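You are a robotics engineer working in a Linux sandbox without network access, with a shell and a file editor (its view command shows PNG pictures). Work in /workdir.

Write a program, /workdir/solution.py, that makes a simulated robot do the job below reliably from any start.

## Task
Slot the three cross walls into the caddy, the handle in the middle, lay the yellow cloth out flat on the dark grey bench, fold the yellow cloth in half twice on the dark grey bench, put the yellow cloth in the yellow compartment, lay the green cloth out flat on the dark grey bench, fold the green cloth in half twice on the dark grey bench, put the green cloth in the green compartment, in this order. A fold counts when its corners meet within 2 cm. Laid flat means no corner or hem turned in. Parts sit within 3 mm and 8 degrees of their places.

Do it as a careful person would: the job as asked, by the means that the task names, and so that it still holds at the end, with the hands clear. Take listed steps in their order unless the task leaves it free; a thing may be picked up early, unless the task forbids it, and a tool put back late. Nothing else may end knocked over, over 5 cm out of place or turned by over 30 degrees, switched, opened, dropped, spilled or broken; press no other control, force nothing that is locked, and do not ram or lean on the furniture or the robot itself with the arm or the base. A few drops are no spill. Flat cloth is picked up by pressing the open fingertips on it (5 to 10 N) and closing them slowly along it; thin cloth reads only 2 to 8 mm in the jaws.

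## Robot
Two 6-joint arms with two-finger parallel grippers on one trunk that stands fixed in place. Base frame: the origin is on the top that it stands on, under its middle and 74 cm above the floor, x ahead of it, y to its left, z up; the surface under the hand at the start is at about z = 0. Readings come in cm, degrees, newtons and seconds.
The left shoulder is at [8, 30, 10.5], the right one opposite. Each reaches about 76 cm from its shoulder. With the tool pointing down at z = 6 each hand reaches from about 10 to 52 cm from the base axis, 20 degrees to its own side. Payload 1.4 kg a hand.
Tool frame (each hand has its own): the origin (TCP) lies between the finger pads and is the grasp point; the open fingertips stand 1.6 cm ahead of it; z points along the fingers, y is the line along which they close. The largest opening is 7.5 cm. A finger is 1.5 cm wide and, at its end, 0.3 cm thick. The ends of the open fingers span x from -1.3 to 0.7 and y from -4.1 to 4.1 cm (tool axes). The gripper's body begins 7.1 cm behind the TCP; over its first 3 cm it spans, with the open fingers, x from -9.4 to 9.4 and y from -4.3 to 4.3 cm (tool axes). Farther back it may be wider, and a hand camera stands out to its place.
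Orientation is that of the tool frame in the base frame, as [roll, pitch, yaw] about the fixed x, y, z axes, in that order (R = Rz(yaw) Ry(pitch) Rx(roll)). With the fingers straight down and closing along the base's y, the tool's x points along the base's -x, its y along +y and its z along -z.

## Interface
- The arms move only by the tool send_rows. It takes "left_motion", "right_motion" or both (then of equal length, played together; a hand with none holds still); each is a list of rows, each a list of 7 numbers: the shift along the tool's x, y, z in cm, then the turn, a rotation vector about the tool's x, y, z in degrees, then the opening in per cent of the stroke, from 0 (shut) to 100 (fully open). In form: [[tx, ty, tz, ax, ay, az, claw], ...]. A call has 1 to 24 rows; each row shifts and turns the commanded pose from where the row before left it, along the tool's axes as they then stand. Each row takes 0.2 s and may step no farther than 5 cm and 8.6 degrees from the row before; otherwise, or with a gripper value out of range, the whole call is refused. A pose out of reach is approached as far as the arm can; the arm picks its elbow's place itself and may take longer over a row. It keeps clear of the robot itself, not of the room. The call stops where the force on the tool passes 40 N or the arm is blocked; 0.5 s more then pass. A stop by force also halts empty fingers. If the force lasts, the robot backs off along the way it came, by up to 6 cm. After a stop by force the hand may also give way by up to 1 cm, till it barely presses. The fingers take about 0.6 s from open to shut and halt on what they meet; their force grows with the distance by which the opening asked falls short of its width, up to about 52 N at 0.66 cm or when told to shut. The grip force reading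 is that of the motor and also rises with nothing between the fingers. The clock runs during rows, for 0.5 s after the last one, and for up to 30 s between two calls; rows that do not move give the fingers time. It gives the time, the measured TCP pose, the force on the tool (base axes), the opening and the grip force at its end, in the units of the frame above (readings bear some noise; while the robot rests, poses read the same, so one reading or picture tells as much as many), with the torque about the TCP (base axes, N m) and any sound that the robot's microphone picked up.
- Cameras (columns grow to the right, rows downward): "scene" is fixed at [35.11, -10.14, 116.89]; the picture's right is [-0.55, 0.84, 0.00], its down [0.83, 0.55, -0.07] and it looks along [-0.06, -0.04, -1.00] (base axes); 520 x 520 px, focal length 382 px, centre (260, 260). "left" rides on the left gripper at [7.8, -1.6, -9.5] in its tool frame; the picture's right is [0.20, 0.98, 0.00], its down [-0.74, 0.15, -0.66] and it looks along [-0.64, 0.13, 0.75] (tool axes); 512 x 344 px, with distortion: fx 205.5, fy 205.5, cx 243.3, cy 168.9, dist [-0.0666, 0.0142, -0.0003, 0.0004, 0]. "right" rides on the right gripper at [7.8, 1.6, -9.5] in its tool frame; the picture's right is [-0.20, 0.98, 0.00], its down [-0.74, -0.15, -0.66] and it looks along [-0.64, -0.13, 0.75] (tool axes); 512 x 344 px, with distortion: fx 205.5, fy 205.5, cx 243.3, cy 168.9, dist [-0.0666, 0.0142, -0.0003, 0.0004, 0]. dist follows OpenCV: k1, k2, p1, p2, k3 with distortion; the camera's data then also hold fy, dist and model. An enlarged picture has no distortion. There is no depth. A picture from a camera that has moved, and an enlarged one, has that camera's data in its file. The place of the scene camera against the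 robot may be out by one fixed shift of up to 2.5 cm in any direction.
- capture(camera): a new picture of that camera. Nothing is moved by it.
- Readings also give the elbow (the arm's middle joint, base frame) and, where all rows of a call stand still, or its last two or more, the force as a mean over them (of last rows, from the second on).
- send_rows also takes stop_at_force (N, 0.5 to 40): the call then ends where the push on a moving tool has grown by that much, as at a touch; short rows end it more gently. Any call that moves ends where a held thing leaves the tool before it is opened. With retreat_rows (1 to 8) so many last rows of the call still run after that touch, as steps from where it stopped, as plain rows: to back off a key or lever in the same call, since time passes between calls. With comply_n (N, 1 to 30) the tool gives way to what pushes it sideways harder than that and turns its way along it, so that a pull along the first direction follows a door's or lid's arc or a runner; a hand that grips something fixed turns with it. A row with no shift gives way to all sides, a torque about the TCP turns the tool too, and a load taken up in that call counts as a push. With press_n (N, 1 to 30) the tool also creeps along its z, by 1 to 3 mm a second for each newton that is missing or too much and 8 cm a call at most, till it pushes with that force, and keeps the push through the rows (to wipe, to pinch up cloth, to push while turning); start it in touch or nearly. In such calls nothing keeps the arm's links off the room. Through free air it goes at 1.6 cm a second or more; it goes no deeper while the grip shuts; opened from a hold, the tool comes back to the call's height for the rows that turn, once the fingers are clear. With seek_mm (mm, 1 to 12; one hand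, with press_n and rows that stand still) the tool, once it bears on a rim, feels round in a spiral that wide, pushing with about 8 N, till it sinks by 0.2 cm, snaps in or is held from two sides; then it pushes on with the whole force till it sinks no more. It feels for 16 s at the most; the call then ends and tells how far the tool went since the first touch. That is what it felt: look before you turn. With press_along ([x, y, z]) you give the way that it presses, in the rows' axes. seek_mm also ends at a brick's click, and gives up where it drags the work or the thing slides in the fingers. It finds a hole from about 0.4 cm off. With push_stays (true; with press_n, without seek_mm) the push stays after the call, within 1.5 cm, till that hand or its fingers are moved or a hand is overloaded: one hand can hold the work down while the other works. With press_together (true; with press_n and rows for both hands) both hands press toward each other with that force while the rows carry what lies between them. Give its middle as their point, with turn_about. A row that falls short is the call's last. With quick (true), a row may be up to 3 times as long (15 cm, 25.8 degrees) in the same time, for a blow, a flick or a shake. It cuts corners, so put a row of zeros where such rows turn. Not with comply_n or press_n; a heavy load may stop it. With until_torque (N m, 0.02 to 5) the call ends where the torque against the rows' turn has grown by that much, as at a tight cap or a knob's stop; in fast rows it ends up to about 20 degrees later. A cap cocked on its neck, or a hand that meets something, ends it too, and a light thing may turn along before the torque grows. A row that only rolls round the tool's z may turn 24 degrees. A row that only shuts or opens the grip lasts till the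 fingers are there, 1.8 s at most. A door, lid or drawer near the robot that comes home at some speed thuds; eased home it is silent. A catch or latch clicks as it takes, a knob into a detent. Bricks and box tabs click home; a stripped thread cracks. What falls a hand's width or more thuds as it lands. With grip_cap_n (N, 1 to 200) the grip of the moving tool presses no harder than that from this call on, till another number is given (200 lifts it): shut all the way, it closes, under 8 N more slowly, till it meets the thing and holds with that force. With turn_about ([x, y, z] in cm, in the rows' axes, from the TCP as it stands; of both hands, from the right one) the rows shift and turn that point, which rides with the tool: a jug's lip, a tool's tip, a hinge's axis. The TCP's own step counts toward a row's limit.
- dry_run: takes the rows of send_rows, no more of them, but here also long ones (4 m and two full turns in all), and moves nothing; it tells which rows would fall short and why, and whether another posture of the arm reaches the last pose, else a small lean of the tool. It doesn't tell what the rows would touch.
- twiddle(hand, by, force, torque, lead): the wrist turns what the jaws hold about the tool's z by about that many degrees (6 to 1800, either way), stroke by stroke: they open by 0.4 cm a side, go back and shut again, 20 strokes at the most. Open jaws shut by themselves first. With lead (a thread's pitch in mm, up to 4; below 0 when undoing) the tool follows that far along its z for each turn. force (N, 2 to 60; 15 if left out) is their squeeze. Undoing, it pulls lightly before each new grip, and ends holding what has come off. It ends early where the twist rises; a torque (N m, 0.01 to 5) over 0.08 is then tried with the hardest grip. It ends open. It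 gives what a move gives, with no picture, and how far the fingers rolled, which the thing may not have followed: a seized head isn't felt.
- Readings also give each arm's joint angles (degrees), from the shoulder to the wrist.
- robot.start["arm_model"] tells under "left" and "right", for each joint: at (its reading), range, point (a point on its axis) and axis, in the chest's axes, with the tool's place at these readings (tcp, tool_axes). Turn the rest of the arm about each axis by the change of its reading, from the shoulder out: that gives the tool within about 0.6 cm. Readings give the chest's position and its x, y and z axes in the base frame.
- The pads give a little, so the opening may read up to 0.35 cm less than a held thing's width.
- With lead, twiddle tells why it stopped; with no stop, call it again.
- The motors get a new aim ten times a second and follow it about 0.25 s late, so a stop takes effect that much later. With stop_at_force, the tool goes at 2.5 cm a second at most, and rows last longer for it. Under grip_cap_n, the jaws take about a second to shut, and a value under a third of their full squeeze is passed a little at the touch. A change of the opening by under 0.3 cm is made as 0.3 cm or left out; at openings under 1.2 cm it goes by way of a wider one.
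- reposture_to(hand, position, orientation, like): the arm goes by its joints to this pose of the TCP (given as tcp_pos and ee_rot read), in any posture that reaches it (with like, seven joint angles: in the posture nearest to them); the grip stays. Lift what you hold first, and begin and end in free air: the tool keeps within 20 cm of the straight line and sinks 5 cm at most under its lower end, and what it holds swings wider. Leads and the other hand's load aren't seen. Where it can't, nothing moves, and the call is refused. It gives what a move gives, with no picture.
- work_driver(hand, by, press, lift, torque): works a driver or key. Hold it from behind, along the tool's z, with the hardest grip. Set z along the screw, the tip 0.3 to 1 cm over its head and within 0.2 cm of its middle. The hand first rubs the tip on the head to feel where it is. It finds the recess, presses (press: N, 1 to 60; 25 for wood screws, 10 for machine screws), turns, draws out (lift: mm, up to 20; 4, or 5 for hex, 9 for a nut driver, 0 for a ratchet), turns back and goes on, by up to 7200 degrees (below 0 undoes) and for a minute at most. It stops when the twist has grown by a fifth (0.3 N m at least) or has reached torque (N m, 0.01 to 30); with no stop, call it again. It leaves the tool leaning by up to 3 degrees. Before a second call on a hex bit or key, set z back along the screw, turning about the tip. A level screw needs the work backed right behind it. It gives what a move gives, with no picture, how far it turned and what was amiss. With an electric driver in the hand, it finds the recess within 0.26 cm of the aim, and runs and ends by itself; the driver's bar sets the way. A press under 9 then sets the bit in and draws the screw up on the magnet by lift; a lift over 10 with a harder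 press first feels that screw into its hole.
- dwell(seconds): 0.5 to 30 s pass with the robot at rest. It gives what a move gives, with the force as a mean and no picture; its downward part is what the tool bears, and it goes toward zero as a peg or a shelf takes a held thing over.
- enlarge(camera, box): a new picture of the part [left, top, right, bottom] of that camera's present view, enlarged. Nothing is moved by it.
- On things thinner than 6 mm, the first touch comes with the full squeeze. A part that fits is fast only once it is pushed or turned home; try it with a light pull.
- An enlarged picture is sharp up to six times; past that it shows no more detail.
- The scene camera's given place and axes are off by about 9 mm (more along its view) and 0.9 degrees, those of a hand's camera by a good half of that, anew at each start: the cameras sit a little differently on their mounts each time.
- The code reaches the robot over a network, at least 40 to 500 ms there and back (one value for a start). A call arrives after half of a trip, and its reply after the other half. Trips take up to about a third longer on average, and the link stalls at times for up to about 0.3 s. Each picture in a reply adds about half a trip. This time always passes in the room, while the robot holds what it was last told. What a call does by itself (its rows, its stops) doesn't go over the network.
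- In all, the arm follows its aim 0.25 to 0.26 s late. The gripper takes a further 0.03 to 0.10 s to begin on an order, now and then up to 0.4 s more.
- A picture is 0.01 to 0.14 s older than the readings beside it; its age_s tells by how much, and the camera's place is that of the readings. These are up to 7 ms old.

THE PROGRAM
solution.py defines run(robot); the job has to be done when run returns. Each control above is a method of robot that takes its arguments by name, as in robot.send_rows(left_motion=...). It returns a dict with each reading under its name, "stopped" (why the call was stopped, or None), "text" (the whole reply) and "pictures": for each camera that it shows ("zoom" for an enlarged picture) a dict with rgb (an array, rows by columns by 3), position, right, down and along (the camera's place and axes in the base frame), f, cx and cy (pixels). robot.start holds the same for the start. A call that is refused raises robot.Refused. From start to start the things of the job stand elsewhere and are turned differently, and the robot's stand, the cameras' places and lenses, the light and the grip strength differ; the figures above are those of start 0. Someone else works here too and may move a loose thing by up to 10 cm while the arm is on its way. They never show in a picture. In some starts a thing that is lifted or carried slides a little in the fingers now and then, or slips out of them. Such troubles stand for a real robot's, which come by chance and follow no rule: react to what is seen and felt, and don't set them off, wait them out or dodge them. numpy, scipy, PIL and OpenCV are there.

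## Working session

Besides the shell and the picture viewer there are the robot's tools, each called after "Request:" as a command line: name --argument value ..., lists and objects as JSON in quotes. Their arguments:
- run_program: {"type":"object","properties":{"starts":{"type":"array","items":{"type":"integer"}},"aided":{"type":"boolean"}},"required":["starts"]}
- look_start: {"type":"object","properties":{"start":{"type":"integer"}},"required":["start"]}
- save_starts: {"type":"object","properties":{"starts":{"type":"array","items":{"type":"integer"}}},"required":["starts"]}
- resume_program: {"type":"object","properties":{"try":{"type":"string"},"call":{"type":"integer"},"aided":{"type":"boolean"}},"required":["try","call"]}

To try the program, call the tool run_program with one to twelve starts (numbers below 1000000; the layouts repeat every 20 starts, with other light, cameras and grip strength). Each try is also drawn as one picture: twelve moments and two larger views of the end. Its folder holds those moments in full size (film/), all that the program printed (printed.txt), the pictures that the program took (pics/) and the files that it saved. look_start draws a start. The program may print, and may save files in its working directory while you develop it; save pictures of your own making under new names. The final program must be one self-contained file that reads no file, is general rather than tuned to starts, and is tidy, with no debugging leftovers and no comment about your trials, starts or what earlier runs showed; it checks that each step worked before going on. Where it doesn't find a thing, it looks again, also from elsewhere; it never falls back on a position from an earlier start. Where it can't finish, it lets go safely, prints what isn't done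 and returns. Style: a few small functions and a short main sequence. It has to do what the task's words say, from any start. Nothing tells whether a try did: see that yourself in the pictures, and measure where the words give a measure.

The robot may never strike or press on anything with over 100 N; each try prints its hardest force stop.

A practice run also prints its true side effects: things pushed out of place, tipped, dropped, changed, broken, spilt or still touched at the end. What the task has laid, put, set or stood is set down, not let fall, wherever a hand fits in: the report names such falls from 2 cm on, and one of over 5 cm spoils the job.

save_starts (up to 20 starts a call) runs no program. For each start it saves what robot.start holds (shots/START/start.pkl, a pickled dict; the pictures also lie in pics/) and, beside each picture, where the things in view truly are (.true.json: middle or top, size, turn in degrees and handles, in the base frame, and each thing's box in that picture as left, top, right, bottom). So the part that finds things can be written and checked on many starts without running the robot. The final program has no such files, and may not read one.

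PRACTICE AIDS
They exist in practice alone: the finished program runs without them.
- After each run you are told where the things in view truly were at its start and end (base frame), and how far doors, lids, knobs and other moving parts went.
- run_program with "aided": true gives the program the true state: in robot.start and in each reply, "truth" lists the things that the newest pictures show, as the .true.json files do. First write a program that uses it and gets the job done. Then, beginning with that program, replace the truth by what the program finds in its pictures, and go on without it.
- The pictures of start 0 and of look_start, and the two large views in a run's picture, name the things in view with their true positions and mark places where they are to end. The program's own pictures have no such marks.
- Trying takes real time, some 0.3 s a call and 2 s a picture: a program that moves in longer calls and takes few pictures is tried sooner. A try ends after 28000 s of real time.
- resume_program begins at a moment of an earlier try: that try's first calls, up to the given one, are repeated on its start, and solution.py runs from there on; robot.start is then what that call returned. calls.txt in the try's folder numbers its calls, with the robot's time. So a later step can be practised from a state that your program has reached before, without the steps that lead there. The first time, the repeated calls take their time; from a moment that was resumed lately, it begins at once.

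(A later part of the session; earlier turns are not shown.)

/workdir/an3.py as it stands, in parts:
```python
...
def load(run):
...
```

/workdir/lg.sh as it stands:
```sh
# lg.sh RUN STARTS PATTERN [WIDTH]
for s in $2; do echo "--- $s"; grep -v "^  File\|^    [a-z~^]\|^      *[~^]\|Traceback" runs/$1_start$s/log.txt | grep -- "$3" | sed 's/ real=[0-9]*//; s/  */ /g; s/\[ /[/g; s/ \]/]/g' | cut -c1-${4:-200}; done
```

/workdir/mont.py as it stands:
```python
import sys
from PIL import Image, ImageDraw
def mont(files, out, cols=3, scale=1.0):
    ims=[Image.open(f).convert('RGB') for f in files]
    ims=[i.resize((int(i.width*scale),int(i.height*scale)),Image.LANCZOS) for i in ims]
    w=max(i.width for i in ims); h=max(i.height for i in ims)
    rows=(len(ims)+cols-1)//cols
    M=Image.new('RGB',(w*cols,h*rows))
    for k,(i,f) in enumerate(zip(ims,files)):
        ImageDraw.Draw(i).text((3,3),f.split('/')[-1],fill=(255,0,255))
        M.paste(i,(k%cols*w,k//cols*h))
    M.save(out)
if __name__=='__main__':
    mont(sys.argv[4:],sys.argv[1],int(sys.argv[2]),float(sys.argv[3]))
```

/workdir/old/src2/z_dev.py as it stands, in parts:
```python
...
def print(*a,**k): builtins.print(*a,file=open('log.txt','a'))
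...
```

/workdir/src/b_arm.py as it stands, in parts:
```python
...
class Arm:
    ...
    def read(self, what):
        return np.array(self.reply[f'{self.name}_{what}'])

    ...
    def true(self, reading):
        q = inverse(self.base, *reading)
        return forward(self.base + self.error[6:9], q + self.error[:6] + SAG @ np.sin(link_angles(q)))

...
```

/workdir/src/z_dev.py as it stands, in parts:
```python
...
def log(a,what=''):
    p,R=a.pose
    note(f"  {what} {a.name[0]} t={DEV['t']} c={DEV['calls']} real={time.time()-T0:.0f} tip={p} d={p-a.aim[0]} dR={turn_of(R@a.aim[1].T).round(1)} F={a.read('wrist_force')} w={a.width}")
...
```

View /workdir/v/m.png

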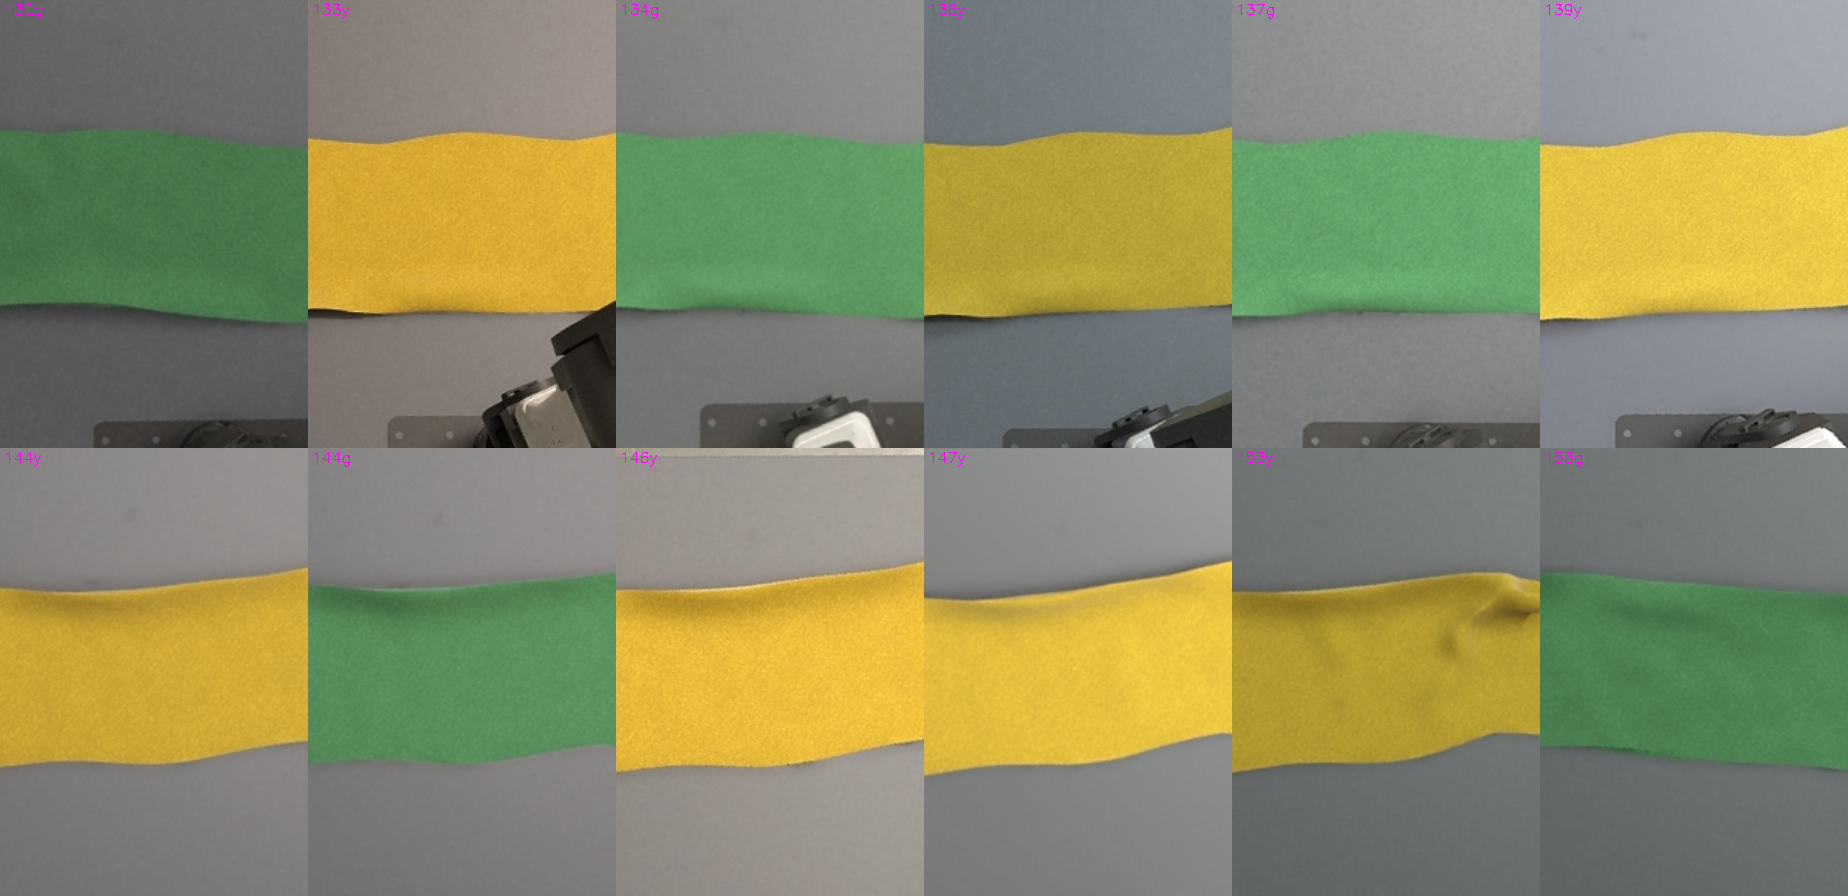

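```bash
cd /workdir; python3 - <<'E'
import glob,json,numpy as np
seen={}
for f in sorted(glob.glob('shots/*/pics/*scene.true.json')):
    st=int(f.split('/')[1]); 
    if st%20 in seen: continue
    T=json.load(open(f)); T=T if isinstance(T,list) else T.get('things',T)
    line=''
    for t in T:
        if 'own_corners' in t:
            P=np.array(t['own_corners']); e=(P[1]-P[0]+P[2]-P[3])/2; e2=(P[3]-P[0]+P[2]-P[1])/2
            line+=f" {t['name'][0]} {np.degrees(np.arctan2(e[1],e[0])):6.0f} {np.degrees(np.arctan2(e2[1],e2[0])):6.0f} len {np.linalg.norm(e):.0f} {np.linalg.norm(e2):.0f} c {P.mean(0)[:2].round()} open {t['lies_open']} |"
    seen[st%20]=line
for k in sorted(seen): print(k,seen[k])
E
bash lg.sh 080 "160" "" 220 | tail -32
```

```text
0  y    101   -169 len 28 28 c [ 43. -66.] open 1.0 | g     72    161 len 28 28 c [ 16. -66.] open 1.0 |
1  y     93   -178 len 28 28 c [ 39. -62.] open 1.0 | g     99   -172 len 28 28 c [ 14. -66.] open 1.0 |
2  y     85    174 len 28 28 c [ 37. -60.] open 1.0 | g     83    172 len 28 28 c [  7. -61.] open 1.0 |
3  y     82    168 len 28 27 c [ 44. -64.] open 1.0 | g     89    178 len 28 28 c [ 15. -68.] open 1.0 |
4  y     93   -178 len 28 28 c [ 36. -60.] open 1.0 | g     92   -179 len 28 28 c [  9. -66.] open 1.0 |
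5  y     94   -177 len 28 28 c [ 35. -59.] open 1.0 | g     99   -172 len 28 28 c [  8. -63.] open 1.0 |
6  y     79    169 len 28 28 c [ 36. -67.] open 1.0 | g     79    169 len 28 28 c [ 10. -66.] open 1.0 |
7  y     84    173 len 28 28 c [ 36. -67.] open 1.0 | g     86    175 len 28 28 c [ 11. -61.] open 1.0 |
8  y     83    171 len 28 28 c [ 38. -59.] open 1.0 | g     84    174 len 28 28 c [ 12. -69.] open 1.0 |
9  y     77    163 len 28 27 c [ 38. -61.] open 1.0 | g     90    179 len 28 28 c [ 14. -61.] open 1.0 |
10  y     86    173 len 28 28 c [ 39. -66.] open 1.0 | g     80    169 len 28 28 c [ 12. -61.] open 1.0 |
11  y     96   -173 len 28 28 c [ 44. -67.] open 1.0 | g    105   -166 len 28 28 c [ 17. -71.] open 1.0 |
12  y     95   -175 len 28 28 c [ 35. -61.] open 1.0 | g      2     96 len 17 19 c [ 13. -64.] open 0.43 |
13  y     91   -180 len 28 28 c [ 40. -59.] open 1.0 | g      2     96 len 16 19 c [ 18. -64.] open 0.43 |
14  y     91   -180 len 28 28 c [ 39. -69.] open 1.0 | g     94   -177 len 28 28 c [ 13. -62.] open 1.0 |
15  y     94   -176 len 28 28 c [ 42. -70.] open 1.0 | g     66    155 len 28 28 c [ 11. -63.] open 1.0 |
16  y     84    173 len 28 28 c [ 39. -66.] open 1.0 | g     88    177 len 28 28 c [ 14. -70.] open 1.0 |
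17  y     99   -172 len 28 28 c [ 40. -70.] open 1.0 | g     92   -179 len 28 28 c [ 15. -61.] open 1.0 |
18  y     79    168 len 28 28 c [ 36. -59.] open 1.0 | g     90    179 len 28 28 c [  8. -68.] open 1.0 |
19  y     85    174 len 28 28 c [ 34. -60.] open 1.0 | g     94   -176 len 28 28 c [  8. -61.] open 1.0 |
 mouth r t=69.0 c=39 tip=[30.8 6.11 6.73] d=[-0.13 -0. 0.44] dR=[0.5 0.1 0.3] F=[2.2 3.5 4.7] w=0.43
 half down r t=72.4 c=40 tip=[30.81 6.1 5.22] d=[-0.12 -0.01 0.03] dR=[0.3 0.2 0.] F=[1.9 2. 0.6] w=0.43
 shares 0.62 0.64 0.61 moved [-0.05 0. -0.] [0. 0.25 -0.01]
 half off [0.05 0. 0.93] [-0.05 0. 0.92] true [0. -0.1 0.9] yaw 0 tilt 0 z [1.4, 7.6] caddy [31.0, 5.5] 90.0
 locate share 0.62 moved [-0.13 0.17 0.27] [0.36 0.06 0.06]
 shares 0.62 0.62 0.44 moved [0.02 -0. -0.05] [-0. -0.57 -0.01]
 sunk -0.20 0.10 [0.02 -0. -0.05] true [0. -0.1 0.] yaw 0 tilt 0 z [0.5, 6.7] caddy [31.0, 5.5] 90.0
 released [0. -0.1 0.] yaw 0 tilt 0 z [0.5, 6.7] caddy [31.0, 5.5] 90.0
== slot 1 place -3.2 grasp [0. 0. 1.8] lean 45
 locate share 0.67 moved [0. 0.18 0.25] [0.07 0.18 -0.34]
 before grip r t=89.6 c=50 tip=[27.66 -18.11 2.49] d=[0.21 -0.03 -0.06] dR=[-0.1 -0.4 -0.1] F=[-2.1 -1.6 -0.6] w=2.64
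 gripped r t=90.9 c=51 tip=[27.66 -18.07 2.5] d=[0.21 0.01 -0.05] dR=[0. -0.3 -0.1] F=[-1.9 0.2 -0.2] w=0.41
 watch share 0.70 [-0.11 -0.02 0.02] [0.12 0.15 0.57]
 watch share 0.61 [-0.16 -0.03 0.03] [0.02 0.09 0.45]
 STOP 57 stopped in row 4 (right hand): the held thing left the tool; the commanded pose is now the measured one
 STOP 58 stopped (right hand): the held thing left the tool; the commanded pose is now the measured one
RETRY seat_wall Slipped('stopped in row 4 (right hand): the held thing left the tool; the commanded pose is now the measured one')
 locate share 0.53 moved [-0.06 -0.33 -0.05] [-0.12 -0.06 0.43]
 watch share 0.70 [-0.14 0.01 0.06] [0.07 0.13 0.47]
 watch share 0.61 [-0.14 -0. 0.07] [-0.02 0.08 0.41]
 locate share 0.66 moved [0.16 0.12 0.23] [0.63 -0.53 0.19]
 locate share 0.66 moved [0.09 -0.14 0.07] [0.34 -0.2 0.37]
 shares 0.69 0.72 0.07 moved [-0.17 -0. 0.08] [-0. 0.92 0.02]
RETRY seat_wall Lost('the wall is not to be seen')
 locate share 0.53 moved [-0.06 -0.33 -0.03] [-0.14 -0.03 0.43]
 watch share 0.68 [-0.16 -0.02 0.05] [0.1 0.12 0.47]
 watch share 0.61 [-0.16 -0.02 0.06] [-0.02 0.05 0.41]
 locate share 0.70 moved [0.37 0.17 0.21] [0.78 -0.77 0.13]
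 locate share 0.61 moved [0.17 -0.15 0.09] [0.33 -0.19 0.11]
 shares 0.65 0.67 0.04 moved [-0.21 -0. 0.1] [0. 0.51 0.01]
<run_path>.Lost: the wall is not to be seen
```

```bash
cd /workdir; bash lg.sh 080 "152" "" 200 | tail -22; bash lg.sh 080 163 "" 260 | tail -14; grep -A14 TROUBLE runs/080_start163/log.txt | grep File | cut -c1-150
```

```text
 shares 0.42 0.42 0.45 moved [-0.01 0. 0.06] [-0. -0.28 -0.05]
 align off [0.1 0.13 0.1] true [-0.1 -0.1 4.45] yaw 0 tilt 0 z [5.0, 8.5] caddy [25.9, 5.5] 90.0
 mouth r t=171.5 c=107 tip=[7.08 6.13 4.89] d=[0.03 0.02 0.17] dR=[0.4 -0.2 0.] F=[-0.9 0.2 1.1] w=0.42
 half down r t=175.0 c=108 tip=[6.92 6.08 3.8] d=[-0.14 -0.03 0.18] dR=[0.3 0.2 0.2] F=[0. 0.5 2.4] w=0.42
 shares 0.44 0.45 0.53 moved [-0.08 0. 0.09] [-0. -0.16 0.04]
 half off [0.1 0.01 1.24] [-0.1 0. 1.17] true [0.1 -0.1 1.15] yaw 0 tilt 0 z [1.5, 5.2] caddy [25.9, 5.5] 90.0
 locate share 0.47 moved [0.06 0.47 0.36] [0.46 0.65 0.56]
 shares 0.48 0.49 0.50 moved [-0.05 -0. 0.07] [-0. 0.09 0.01]
 sunk 0.00 0.12 [-0.05 -0. 0.07] true [0.1 -0.1 0.05] yaw 0 tilt 0 z [0.5, 4.0] caddy [25.9, 5.5] 90.0
 released [0.1 -0.1 0.05] yaw 0 tilt 0 z [0.5, 4.0] caddy [25.9, 5.5] 90.0
== move rest [25.15 -26.9 0.75] [-0. 0. -104.41] -> [-5.2 -40.7 0.75] [-0. 0. -46.31]
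 locate share 0.15 moved [0.39 -0.51 0.02] [0.03 0.01 -0.47]
RETRY move_rest Lost('a part is not where it was')
 locate share 0.35 moved [0.34 -0.29 0.02] [-0.03 -0.16 0.64]
== move rest [25.52 -27.31 0.75] [-0. 0. -106.17] -> [-5.2 -40.7 0.75] [-0. 0. -46.31]
 locate share 0.15 moved [0.03 0.02 -0.02] [0.02 0.02 -0.54]
RETRY move_rest Lost('a part is not where it was')
 locate share 0.38 moved [-0.54 -0.29 -0.07] [0.02 0.07 0.65]
== move rest [25.44 -27.3 0.75] [-0. 0. -105.62] -> [-5.2 -40.7 0.75] [-0. 0. -46.31]
 locate share 0.15 moved [0.01 -0.01 -0.02] [0.02 0.02 -0.16]
<run_path>.Lost: a part is not where it was

 level -0.17 push 8.0 r t=759.9 c=378 tip=[32.65 -38.52 0.01] d=[-0.24 0.02 -0.06] dR=[0.1 0.2 0.3] F=[-2.9 0.2 6.7] w=4.99
 level 0.04 push 8.0 l t=761.1 c=379 tip=[32.53 -15.61 0.57] d=[-0.17 -0.25 0.47] dR=[-0.8 0.4 -0.1] F=[2.5 -5.1 8.9] w=5.01
 level -0.08 push 8.4 r t=761.1 c=379 tip=[32.69 -38.68 0.07] d=[-0.2 -0.14 0.03] dR=[0.1 0.6 0.] F=[1.3 -0.6 6.7] w=4.99
 level 0.04 push 8.0 l t=762.2 c=380 tip=[32.53 -15.61 0.57] d=[-0.17 -0.25 0.47] dR=[-0.8 0.4 -0.1] F=[2.5 -5.1 8.9] w=5.01
 level 0.24 push 8.9 r t=762.2 c=380 tip=[32.68 -38.69 0.1] d=[-0.21 -0.15 0.09] dR=[0.2 0.6 -0.1] F=[3. -1.8 8.3] w=4.98
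 level 0.04 push 8.0 l t=763.2 c=381 tip=[32.53 -15.61 0.57] d=[-0.17 -0.25 0.47] dR=[-0.8 0.4 -0.1] F=[2.5 -5.1 8.9] w=5.01
 level 0.18 push 8.9 r t=763.2 c=381 tip=[32.66 -38.57 0.07] d=[-0.24 -0.03 0.09] dR=[0.1 0.4 0.1] F=[1.4 -0.5 7.6] w=4.98
 pinched l t=772.7 c=384 tip=[32.46 -15.54 0.54] d=[-0.24 -0.18 0.44] dR=[-0.7 0.4 -0.1] F=[0.9 -0.3 5.9] w=0.2
 pinched r t=772.7 c=384 tip=[32.38 -38.44 0.07] d=[-0.52 0.1 0.09] dR=[0.3 1.1 0.2] F=[0.6 0.3 6.9] w=0.2
 pinched w [0.2 0.2] d [23.9 24.3 28. 28.1 36.5 37.5] P [-12.3 14.8 0.1] [-12.6 -13.3 0.1] [11.3 -14.3 0.1] [12. 13.7 0.1]
 hung w [0.2 0.2] d [1.4 2.9 27.7 27.8 28. 28.3] P [11.6 15.3 2.6] [11.5 -12.7 1.2] [12.9 -13. 1.3] [14.4 14.7 3.3]
 STOP 390 stopped in row 4 (left hand): the force on the tool passed its limit at 40 N (the readings are from after the stop); the commanded pose is now the mea
<run_path>.Stopped: stopped in row 4 (left hand): the force on the tool passed its limit at 40 N (the readings are from after the stop); the commanded pose is now the measured one

  File "solution.py", line 1713, in run
  File "solution.py", line 1467, in fold_once
  File "solution.py", line 296, in drive
  File "solution.py", line 276, in send
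```

```bash
cd /workdir; ls runs/080_start160 | tr '\n' ' '; sed -n 50,62p runs/080_start160/calls.txt | cut -c1-260; ls runs/080_start152 | tail -22 | tr '\n' ' '; ls runs/080_start163 | tail -30 | tr '\n' ' '; sed -n 386,393p runs/080_start163/calls.txt | cut -c1-200; cat src/d_fit.py
```

```text
calls.txt film film.png k001_16.jpg k002_23.jpg k003_24.jpg k004_28.jpg k005_29.jpg k006_29.jpg k007_30.jpg k008_34.jpg k009_35.jpg k010_35.jpg k011_38.jpg k012_41.jpg k013_41.jpg k014_43.jpg k015_44.jpg k016_44.jpg k017_47.jpg k018_54.jpg k019_55.jpg k020_66.jpg k021_70.jpg k022_71.jpg k023_75.jpg k024_77.jpg k025_78.jpg k026_78.jpg k027_86.jpg k028_90.jpg k029_91.jpg k030_95.jpg k031_97.jpg k032_98.jpg k033_98.jpg log.txt pics printed.txt solution.py 50 89.6 s send_rows
51 90.9 s send_rows
52 92.4 s send_rows
53 96.6 s send_rows
54 96.8 s capture
55 97.3 s enlarge
56 103.1 s send_rows
57 105.6 s send_rows
58 106.4 s reposture_to
59 107.3 s reposture_to
60 108.1 s send_rows
61 109.0 s reposture_to
62 110.4 s send_rows
k039_96.jpg k040_99.jpg k041_100.jpg k042_100.jpg k043_101.jpg k044_105.jpg k045_106.jpg k046_106.jpg k047_109.jpg k048_109.jpg k049_111.jpg k050_112.jpg k051_112.jpg k052_115.jpg k053_123.jpg k054_128.jpg k055_136.jpg k056_141.jpg log.txt pics printed.txt solution.py k099_251s.jpg k100_262pir.jpg k101_267s.jpg k102_269s.jpg k103_271s.jpg k104_273dor.jpg k105_290c.jpg k106_293.jpg k107_309c.jpg k108_323c.jpg k109_334unl.jpg k110_339pil.jpg k111_347e.jpg k112_351c.jpg k113_360c.jpg k114_369c.jpg k115_371s.jpg k116_371s.jpg k117_372s.jpg k118_372s.jpg k119_386pil.jpg k120_388hul.jpg log.txt p105.png p107.png p108.png pics printed.txt rec.jsonl solution.py 386 774.8 s capture
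387 779.9 s send_rows
388 780.4 s capture
389 785.8 s send_rows
390 787.9 s send_rows
391 789.1 s reposture_to
392 790.2 s reposture_to
393 791.3 s reposture_to


# ---------------------------------------------------------------- finding the plywood parts

BENCH, WOOD, LIT_WOOD, CUT, YELLOW, GREEN, HIDDEN = range(7)
COLOURS = np.array([[120, 117, 125], [140, 110, 55], [220, 180, 105], [62, 44, 38], [220, 178, 50], [85, 145, 85], [0, 0, 0.]])
CONTRAST = np.array([[.25, .25, .25], [1, -1, 0], [.5, .5, -1]]).T
PITCH = 18.8
SEEN = .17  # the share of its edges that a picture must show of a thing


class Body(Placed):
    """A thing made of boxes (x, y and z range, and what its x, y and z faces show)."""

    def __init__(self, boxes):
        self.boxes, (self.origin, self.axes) = boxes, ORIGIN
        spans = np.sort(np.array([box[:3] for box in boxes], float))
        self.low, self.high, self.faces = spans[..., 0], spans[..., 1], np.array([box[3] for box in boxes])

    def point(self, *local):
        return self.origin + self.axes @ np.array(local, float)

    def corners(self):
        return np.array([self.point(*p) for p in itertools.product(*zip(self.low.min(0), self.high.max(0)))])

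    def gap(self, point):
        local = (point - self.origin) @ self.axes
        return np.linalg.norm(local - np.clip(local, self.low, self.high), axis=1).min()

    def cast(self, origin, rays):
        """How far each ray goes to this body, and what it meets there."""
        start, rays = (origin - self.origin) @ self.axes, (rays @ self.axes)[:, None] + 1e-9
        a, b = (self.low - start) / rays, (self.high - start) / rays
        near = np.minimum(a, b)
        depth = np.where((near.max(-1) < np.maximum(a, b).min(-1)) & (near.max(-1) > 0), near.max(-1), np.inf)
        box, each = depth.argmin(1), np.arange(len(depth))
        return depth[each, box], self.faces[box, near[each, box].argmax(-1)]

    def edges(self, step):
        """Points along all box edges, and the edges' directions."""
        points, ways = [], []
        for low, high in zip(self.low, self.high):
            for k in range(3):
                count = int(round((high[k] - low[k]) / step))
                spans = [(low[i], high[i]) if high[i] - low[i] > .05 else (high[i],) for i in range(3)]
                spans[k] = low[k] + (np.arange(count) + .5) / max(count, 1) * (high[k] - low[k])
                grid = np.stack(np.meshgrid(*spans), -1).reshape(-1, 3)
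                points.append(grid)
                ways.append(np.tile(np.eye(3)[k], (len(grid), 1)))
        return self.origin + np.concatenate(points) @ self.axes.T, np.concatenate(ways) @ self.axes.T


UPRIGHT = (CUT, WOOD, CUT)
CADDY = Body([((-20.2, 20.2), (-9.2, 9.2), (0, .5), (CUT, WOOD, LIT_WOOD)),
              ((.35, 18.5), (-9.1, 9.1), (.5, .52), (YELLOW,) * 3), ((-18.5, -.35), (-9.1, 9.1), (.5, .52), (GREEN,) * 3)]
             + [(x, (side * 9.2, side * 9.7), z, UPRIGHT) for side in (-1, 1)
                for x, z in [((-20.2, 20.2), (0, 1.5))] + [((end * a, end * b), (1.5, 4)) for end in (-1, 1)
                                                           for a, b in ((.3, PITCH - .3), (PITCH + .3, 20.2))]])
END_WALL = Body([((-9.1, 9.1), (-.25, .25), (0, 1), UPRIGHT), ((-10.1, 10.1), (-.25, .25), (1, 3.5), UPRIGHT)])
HANDLE_WALL = Body(END_WALL.boxes + [((-3.45, 3.45), (-.25, .25), (5.3, 6.2), (HIDDEN, WOOD, CUT)),
                                     ((-4.2, 4.2), (-.25, .25), (3.5, 4.4), (HIDDEN, WOOD, CUT))]
                   + [((side * 2.6, side * 3.7), (-.25, .25), (4.4, 5.3), (HIDDEN, WOOD, HIDDEN)) for side in (-1, 1)])
REST = Body([((-5.6, 5.6), (-4.3, 4.3), (0, .5), (CUT, CUT, WOOD))]
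            + [((side * 4, side * 5.6), (-4.3, 4.3), (.5, 1.5), (WOOD, WOOD, WOOD)) for side in (-1, 1)])
PLACES = {-3.2: END_WALL, 0: HANDLE_WALL, 3.2: END_WALL}


def rest_with(places):
    """The rest with walls standing at these places across it."""
    return Body(REST.boxes + [(x, np.add(y, place), np.add(z, .5), faces)
                              for place in places for x, y, z, faces in PLACES[place].boxes])


def hand_of(arm):
    """The gripper, as something that hides what is behind it."""
    half = arm.width / 2
    return Body([((back, .9), (side * (half - .1), side * (half + thick)), z, (HIDDEN,) * 3) for side in (-1, 1)
                 for back, thick, z in ((-1.5, .9, (-2, .2)), (-2.2, 1.5, (-4.5, -2)), (-4, 2.6, (-9, -4.5)))]
                + [((-4.5, 1.5), (-5.5, 5.5), (-20, -8.5), (HIDDEN,) * 3)]).placed(*arm.pose)


def outline(view, body, others, step):
    """The edge points of `body` that show: points, pixels, normals in the picture and the change of colour there."""
    points, ways = body.edges(step)
    pixels = view.pixels(points)
    along = view.pixels(points + .05 * ways) - pixels
    normals = along[:, ::-1] * [1, -1] / (np.linalg.norm(along, axis=1, keepdims=True) + 1e-9)
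    depth = (points - view.origin) @ view.axes[:, 2]
    keep = view.holds(pixels, 3) & (depth > 2)
    points, pixels, normals, depth = points[keep], pixels[keep], normals[keep], depth[keep]
    seen, near = [], []
    for side in (-.3, .3):
        rays = view.rays(pixels + side * normals)
        ranges, faces = np.array([b.cast(view.origin, rays) for b in (body, *others)]).transpose(1, 0, 2)
        near.append(ranges.min(0))
        seen.append(np.where(np.isinf(near[-1]), BENCH, faces[ranges.argmin(0), np.arange(len(rays))]).astype(int))
    keep = (seen[0] != seen[1]) & (np.maximum(*seen) < HIDDEN) & (abs(np.minimum(*near) - depth) < .25)
    before, after = COLOURS[seen[0][keep]], COLOURS[seen[1][keep]]
    change = (after - before) @ CONTRAST / (before + after).mean(1, keepdims=True) * 2
    return points[keep], pixels[keep], normals[keep], change


def edge_strength(view, pixels, normals, change, offsets, blur):
    """How well the picture shows each expected edge at each offset along its normal."""
    image = view.rgb.astype(np.float32)
    spots = (pixels[:, None] + offsets[:, None] * normals[:, None]).astype(np.float32)
    profiles = cv2.remap(cv2.GaussianBlur(image, (0, 0), .5), spots[..., 0], spots[..., 1], cv2.INTER_CUBIC,
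                         borderMode=cv2.BORDER_REPLICATE)
    spacing = offsets[1] - offsets[0]
    light = ndimage.gaussian_filter1d(profiles.mean(-1), 6 * blur / spacing, axis=1) + 10
    slope = ndimage.gaussian_filter1d(profiles, blur / spacing, axis=1, order=1) @ CONTRAST / (light[..., None] * spacing)
    size = np.linalg.norm(change, axis=1)
    match = np.einsum('nlk,nk->nl', slope, change / size[:, None])
    match -= .5 * np.sqrt(np.maximum((slope ** 2).sum(-1) - match ** 2, 0))
    return np.tanh(np.maximum(match, 0) * 2.5 * (blur + 1) / size[:, None])


def freedoms(pivot, shifts=(), turns=()):
    """Ways in which a body may be off, one usual error each: rows of (turn in radians, shift of the base's origin)."""
    return np.array([np.r_[0, 0, 0, shift] for shift in shifts]
                    + [np.r_[np.radians(t), np.cross(pivot, np.radians(t))] for t in turns])


def fit(view, body, ways, others=(), step=.6):
    """Move `body` in the given ways till its edges lie on those in the picture; gives it and the share found."""
    rng, amounts, spread = np.random.default_rng(0), np.zeros(len(ways)), np.eye(len(ways))
    for blur in (5, 2.5, 1.2, .8, .8):
        points, pixels, normals, change = outline(view, body, others, step * (2 if blur > 2 else 1))
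        if len(points) < 12:
            return body, 0.
        motion = np.cross(ways[:, None, :3], points) + ways[:, None, 3:]
        slopes = ((view.pixels(points + .01 * motion) - pixels) * normals).sum(-1) / .01
        offsets = np.arange(-24, 24.1) * blur / 2
        strength, each = edge_strength(view, pixels, normals, change, offsets, blur), np.arange(len(points))
        move = np.zeros(len(ways))
        if blur > 1:
            wide = ndimage.gaussian_filter1d(strength, 1.5, axis=1)
            wide[:, [0, -1]] = 0
            spread = np.linalg.inv(np.eye(len(ways)) / 2 + slopes @ slopes.T / len(points) / (6 * blur) ** 2)
            for _ in range(10):
                tries = rng.multivariate_normal(move, spread, 500)
                score = wide[each, np.clip(np.rint(tries @ slopes * 2 / blur) + 24, 0, 48).astype(int)].mean(1)
                elite = tries[np.argsort(-score + .003 * ((tries + amounts) ** 2).sum(1))[:40]]
                move, spread = elite.mean(0), .8 * np.cov(elite.T) + .2 * spread
        for width in (2 * blur, 1.3 * blur, blur):
            pull = strength ** 3 * np.exp(-.5 * ((offsets - (move @ slopes)[:, None]) / (2 * width)) ** 2)
            peak = np.clip(pull.argmax(1), 3, 45)[:, None] + np.arange(-3, 4)
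            mass = strength[each[:, None], peak] ** 4 + 1e-12
            found = (mass * offsets[peak]).sum(1) / mass.sum(1)
            weight = np.minimum(strength[each, peak[:, 3]] * 2, 1) ** 2 / (1 + ((found - move @ slopes) / width) ** 2) ** 2
            information = (slopes * weight) @ slopes.T / (2 * blur ** 2)
            move = np.linalg.solve(information + np.eye(len(ways)), (slopes * weight) @ found / (2 * blur ** 2) - amounts)
        amounts += move
        twist = move @ ways
        rotation, middle = Rotation.from_rotvec(twist[:3]).as_matrix(), points.mean(0)
        body = body.placed(middle + np.cross(twist[:3], middle) + twist[3:] + rotation @ (body.origin - middle),
                           rotation @ body.axes)
    return body, float(weight.mean())


def on_bench(body, shift, turn_by, rise=0., tilt=0.):
    """The ways in which a thing that stands on the bench may seem to be off."""
    return freedoms(body.origin, np.diag([shift, shift, rise]), np.diag([tilt, tilt, turn_by]))


def upright(body):
    return body.placed(at(body.origin), turn(bearing(body.axes[:, 0]) * UP))


def tints(view):
    """How yellow, how green and how brown each pixel is, from 0 to 1."""
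    r, g, b = cv2.GaussianBlur(view.rgb.astype(np.float32), (0, 0), .7).transpose(2, 0, 1)
    warm, green = (np.minimum(r, g) - b) / (np.maximum(r, g) + 20), (g - np.maximum(r, b)) / (g + 20)
    return {'yellow': np.clip((warm - .2) / .12, 0, 1) * (r > .92 * g) * (g > .68 * r),
            'green': np.clip((green - .06) / .08, 0, 1),
            'brown': np.clip(((r - b) / (r + 20) - .1) / .1, 0, 1) * (r > g)}


def ground_grid(low, high, cell, z=0.):
    x, y = np.meshgrid(np.arange(low[0], high[0], cell), np.arange(low[1], high[1], cell), indexing='ij')
    return np.stack([x, y, np.full_like(x, z)], -1)


def within(local, half_x, half_y, middle_x=0.):
    return 1. * (abs(local[..., 0] - middle_x) < half_x) * (abs(local[..., 1]) < half_y)


def best_match(grid, maps, pattern, reach, angles):
    """The place, turn and score at which `pattern` (a weight for each map, from a thing's own x and y) fits best."""
    cell = grid[1, 0, 0] - grid[0, 0, 0]
    reach = round(reach / cell) * cell
    around, found = ground_grid((-reach, -reach), (reach + cell / 2,) * 2, cell), []
    for angle in angles:
        weights = pattern(around @ turn(angle * UP))
        score = sum(cv2.filter2D(np.float32(m), -1, np.float32(w), borderType=cv2.BORDER_CONSTANT) for m, w in zip(maps, weights))
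        spot = np.unravel_index(score.argmax(), score.shape)
        found.append((score[spot] / np.maximum(weights, 0).sum(), angle, spot))
    score, angle, spot = max(found)
    return at(grid[spot]), angle, score


def spot_caddy(view):
    """The caddy's rough place, from its two coloured floors."""
    def pattern(local):
        ring = within(local, 25, 14.5) - within(local, 21.5, 11)
        return [within(local, 9, 9, side * PITCH / 2) - ring for side in (1, -1)]

    grid, tint = ground_grid((-15, -45), (65, 45), 1, .5), tints(view)
    place, angle, score = best_match(grid, [view.sample(grid, tint[c]) for c in ('yellow', 'green')], pattern, 29, range(0, 360, 6))
    return CADDY.placed(place, turn(angle * UP)) if score > .4 else None


def spot_rest(view, caddy, walls):
    """The rest, in which walls stand at these places, or None."""
    def pattern(local):
        def footprint(extra):
            return np.max([within(local, 5.6 + extra, 4.3 + extra)]
                          + [within(local - y * Y, 10.1 + extra, .7 + extra) for y in walls], 0)
        return [footprint(0) - .7 * (footprint(4) - footprint(1.5))]

    grid, tint = ground_grid((-15, -60), (60, 15), .5, 1.5), tints(view)
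    cloth = ndimage.binary_dilation(ndimage.binary_opening(view.sample(grid, tint['yellow']) > .5, np.ones((19, 19))), iterations=12)
    brown = view.sample(grid, tint['brown']) * ~cloth * (1 - within((grid - caddy.origin) @ caddy.axes, 21, 10.5))
    for _ in range(4):
        place, angle, _ = best_match(grid, [brown], pattern, 17, range(-90, 90, 5))
        rest = rest_with(walls).placed(place, turn(angle * UP))
        rest, share = fit(view, rest, on_bench(rest, 1, 5), [caddy])
        if share > SEEN:
            return rest
        brown *= np.linalg.norm(grid - place, axis=-1) > 9
    return None
```

View /workdir/runs/080_start160/film.png

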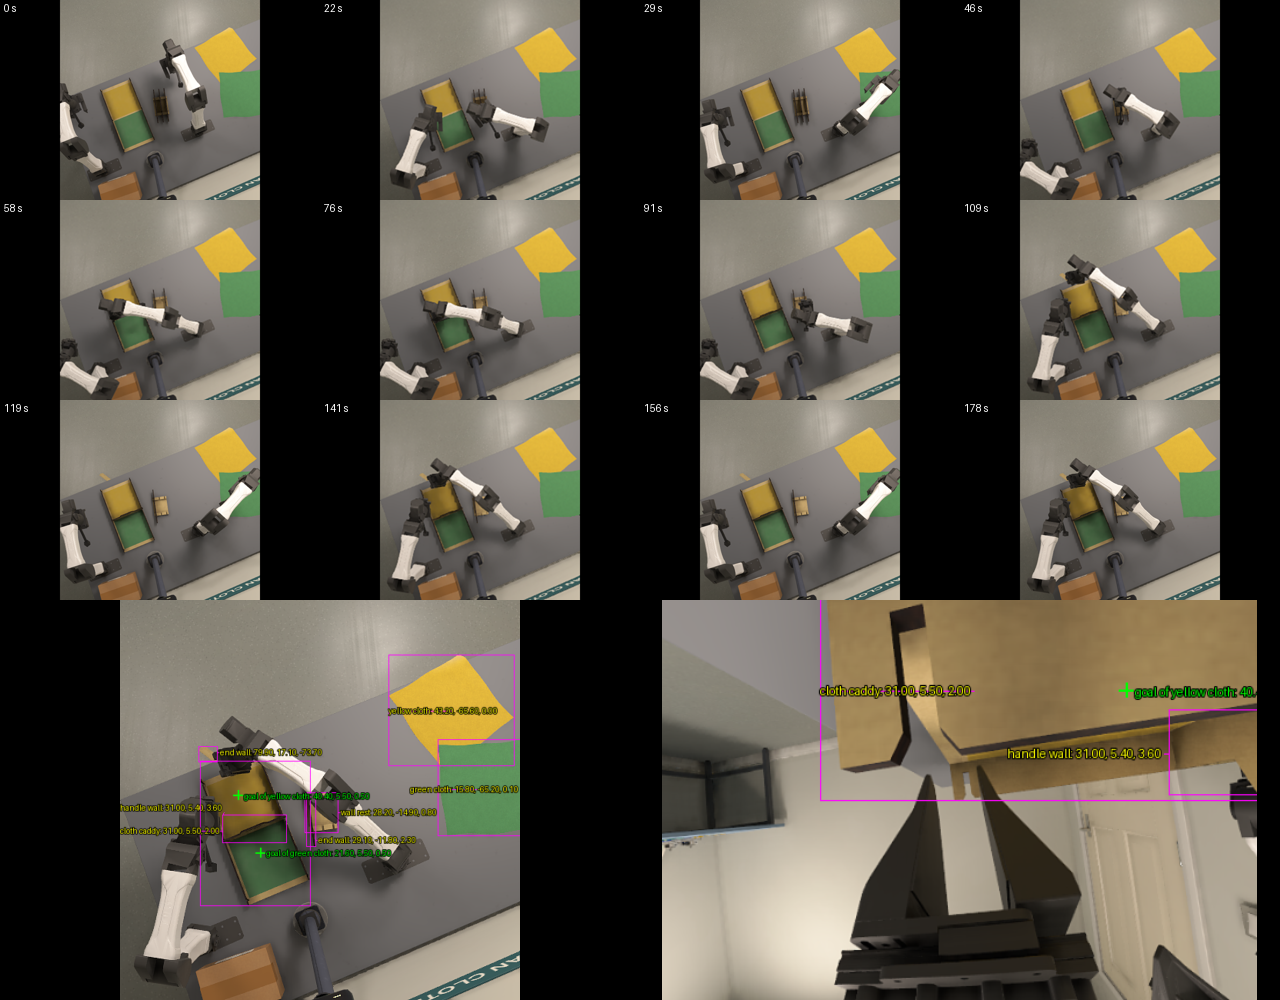

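```bash
cd /workdir; python3 - <<'E'
import glob,re
n=0;w=0
for f in sorted(glob.glob('runs/*/log.txt')):
    L=open(f).read().split('\n')
    if not any(l.startswith('== slot') for l in L): continue
    n+=1; w+=sum(l.startswith('== slot') for l in L)
    end=next((i for i,l in enumerate(L) if ' see ' in l or l.startswith('## yellow')),len(L))
    ev=[]; slot=None
    for l in L[:end]:
        if l.startswith('=='): slot=l[3:12]
        if 'left the tool' in l and 'STOP' in l: ev.append(f'{slot}:left')
        if 'levelling' in l: ev.append(f'{slot}:level')
        if 'RETRY' in l: ev.append(f'{slot}:'+l[:50])
    if ev: print(f.split('/')[1],ev)
print(n,w)
E
python3 mont.py v/m.png 3 1 runs/080_start152/k053_123.jpg runs/080_start152/k054_128.jpg runs/080_start152/k055_136.jpg runs/080_start163/k119_386pil.jpg runs/080_start163/k120_388hul.jpg runs/080_start160/k019_55.jpg
```

```text
058_start29 ['move rest:left']
058_start30 ['slot 1 pl:level', 'slot 1 pl:level', 'slot 1 pl:level', 'slot 1 pl:level', 'slot 1 pl:level', 'slot 1 pl:level', 'slot 1 pl:level', 'slot 1 pl:level', "slot 1 pl:RETRY seat_wall Trouble('a wall does not go down i", 'slot 1 pl:level', 'slot 1 pl:level', 'slot 1 pl:level', 'slot 1 pl:level', 'slot 1 pl:level', 'slot 1 pl:level', 'slot 1 pl:level', 'slot 1 pl:level', 'slot 1 pl:level', "slot 1 pl:RETRY seat_wall Trouble('a wall does not go down i", 'slot 1 pl:level', 'slot 1 pl:level', 'slot 1 pl:level', 'slot 1 pl:level', 'slot 1 pl:level', 'slot 1 pl:level', 'slot 1 pl:level', 'slot 1 pl:level', 'slot 1 pl:level']
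058_start31 ['slot 0 pl:level', 'slot 0 pl:level', 'slot 0 pl:level', 'slot 0 pl:level', 'slot 0 pl:level', 'slot 0 pl:level', 'slot 0 pl:level', "slot 0 pl:RETRY seat_wall Trouble('a wall does not go down i", 'slot 0 pl:level', 'slot 0 pl:level', 'slot 0 pl:level', 'slot 0 pl:level', 'slot 0 pl:level', 'slot 0 pl:level', 'slot 0 pl:level', 'slot 0 pl:level', 'slot 0 pl:level', "slot 0 pl:RETRY seat_wall Trouble('a wall does not go down i", 'slot 0 pl:level', 'slot 0 pl:level', 'slot 0 pl:level', 'slot 0 pl:level', 'slot 0 pl:level', 'slot 0 pl:level', 'slot 0 pl:level', 'slot 0 pl:level', 'slot 0 pl:level']
058_start34 ['move rest:left']
058_start35 ['slot 1 pl:level', 'slot 1 pl:level', 'slot 1 pl:level', 'slot 1 pl:level', 'slot 1 pl:level', 'slot 1 pl:level', 'slot 1 pl:level', 'slot 1 pl:level', 'slot 1 pl:level', "slot 1 pl:RETRY seat_wall Trouble('a wall does not go down i", 'slot 1 pl:level', 'slot 1 pl:level', 'slot 1 pl:level', 'slot 1 pl:level', 'slot 1 pl:level', 'slot 1 pl:level', 'slot 1 pl:level', 'slot 1 pl:level', 'slot 1 pl:level', "slot 1 pl:RETRY seat_wall Trouble('a wall does not go down i", 'slot 1 pl:level', 'slot 1 pl:level', 'slot 1 pl:level', 'slot 1 pl:level', 'slot 1 pl:level', 'slot 1 pl:level', 'slot 1 pl:level', 'slot 1 pl:level', 'slot 1 pl:level']
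061_start20 ['slot 0 pl:level']
061_start22 ['slot 0 pl:level', 'slot 1 pl:level', 'slot 1 pl:level', 'slot 1 pl:level', "slot 1 pl:RETRY seat_wall Trouble('a wall does not go down i", 'slot 1 pl:level']
061_start23 ['slot 1 pl:level', 'slot 1 pl:level', "slot 1 pl:RETRY seat_wall Lost('the wall is not to be seen')", 'slot 1 pl:level', 'move rest:left', "move rest:RETRY move_rest Slipped('stopped in row 6 (right h"]
061_start25 ["slot -1 p:RETRY seat_wall Lost('the wall is not to be seen')", 'slot -1 p:left']
061_start26 ['slot 0 pl:level']
061_start29 ['slot 0 pl:level']
061_start31 ['slot -1 p:level']
061_start34 ['slot -1 p:level']
061_start35 ["slot 1 pl:RETRY seat_wall Lost('a part is not where it was')"]
062_start46 ['slot 0 pl:level']
062_start49 ['slot 1 pl:level']
062_start53 ["slot 1 pl:RETRY seat_wall Lost('a part is not where it was')", 'move rest:left', "move rest:RETRY move_rest Slipped('stopped in row 6 (right h"]
070_start63 ["slot 1 pl:RETRY seat_wall Lost('the wall is not to be seen')", "slot 1 pl:RETRY seat_wall Lost('the wall is not to be seen')"]
070_start64 ['move rest:left', "move rest:RETRY take_wall Slipped('stopped in row 5 (right h"]
072_start83 ["slot 1 pl:RETRY seat_wall Lost('the wall is not to be seen')", "slot 1 pl:RETRY seat_wall Lost('the wall is not to be seen')"]
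072_start84 ['slot 0 pl:level', 'move rest:left', "move rest:RETRY take_wall Slipped('stopped in row 8 (right h"]
072_start86 ['slot 1 pl:level', "slot 1 pl:RETRY seat_wall Lost('the wall is not to be seen')"]
074_start106 ['slot 0 pl:level']
074_start112 ['slot 1 pl:level']
074_start113 ["slot 1 pl:RETRY seat_wall Lost('a part is not where it was')"]
075_start125 ['slot 1 pl:level']
079_start134 ['slot 0 pl:level', 'slot 0 pl:level']
079_start141 ['slot -1 p:left', "slot -1 p:RETRY seat_wall Slipped('stopped in row 2 (right h"]
079_start143 ['slot 1 pl:level', "slot -1 p:RETRY seat_wall Stopped('a pose was out of reach')"]
080_start152 ["move rest:RETRY move_rest Lost('a part is not where it was')", "move rest:RETRY move_rest Lost('a part is not where it was')"]
080_start160 ['slot 1 pl:left', 'slot 1 pl:left', "slot 1 pl:RETRY seat_wall Slipped('stopped in row 4 (right h", "slot 1 pl:RETRY seat_wall Lost('the wall is not to be seen')"]
080_start163 ['slot 1 pl:level']
215 588
```

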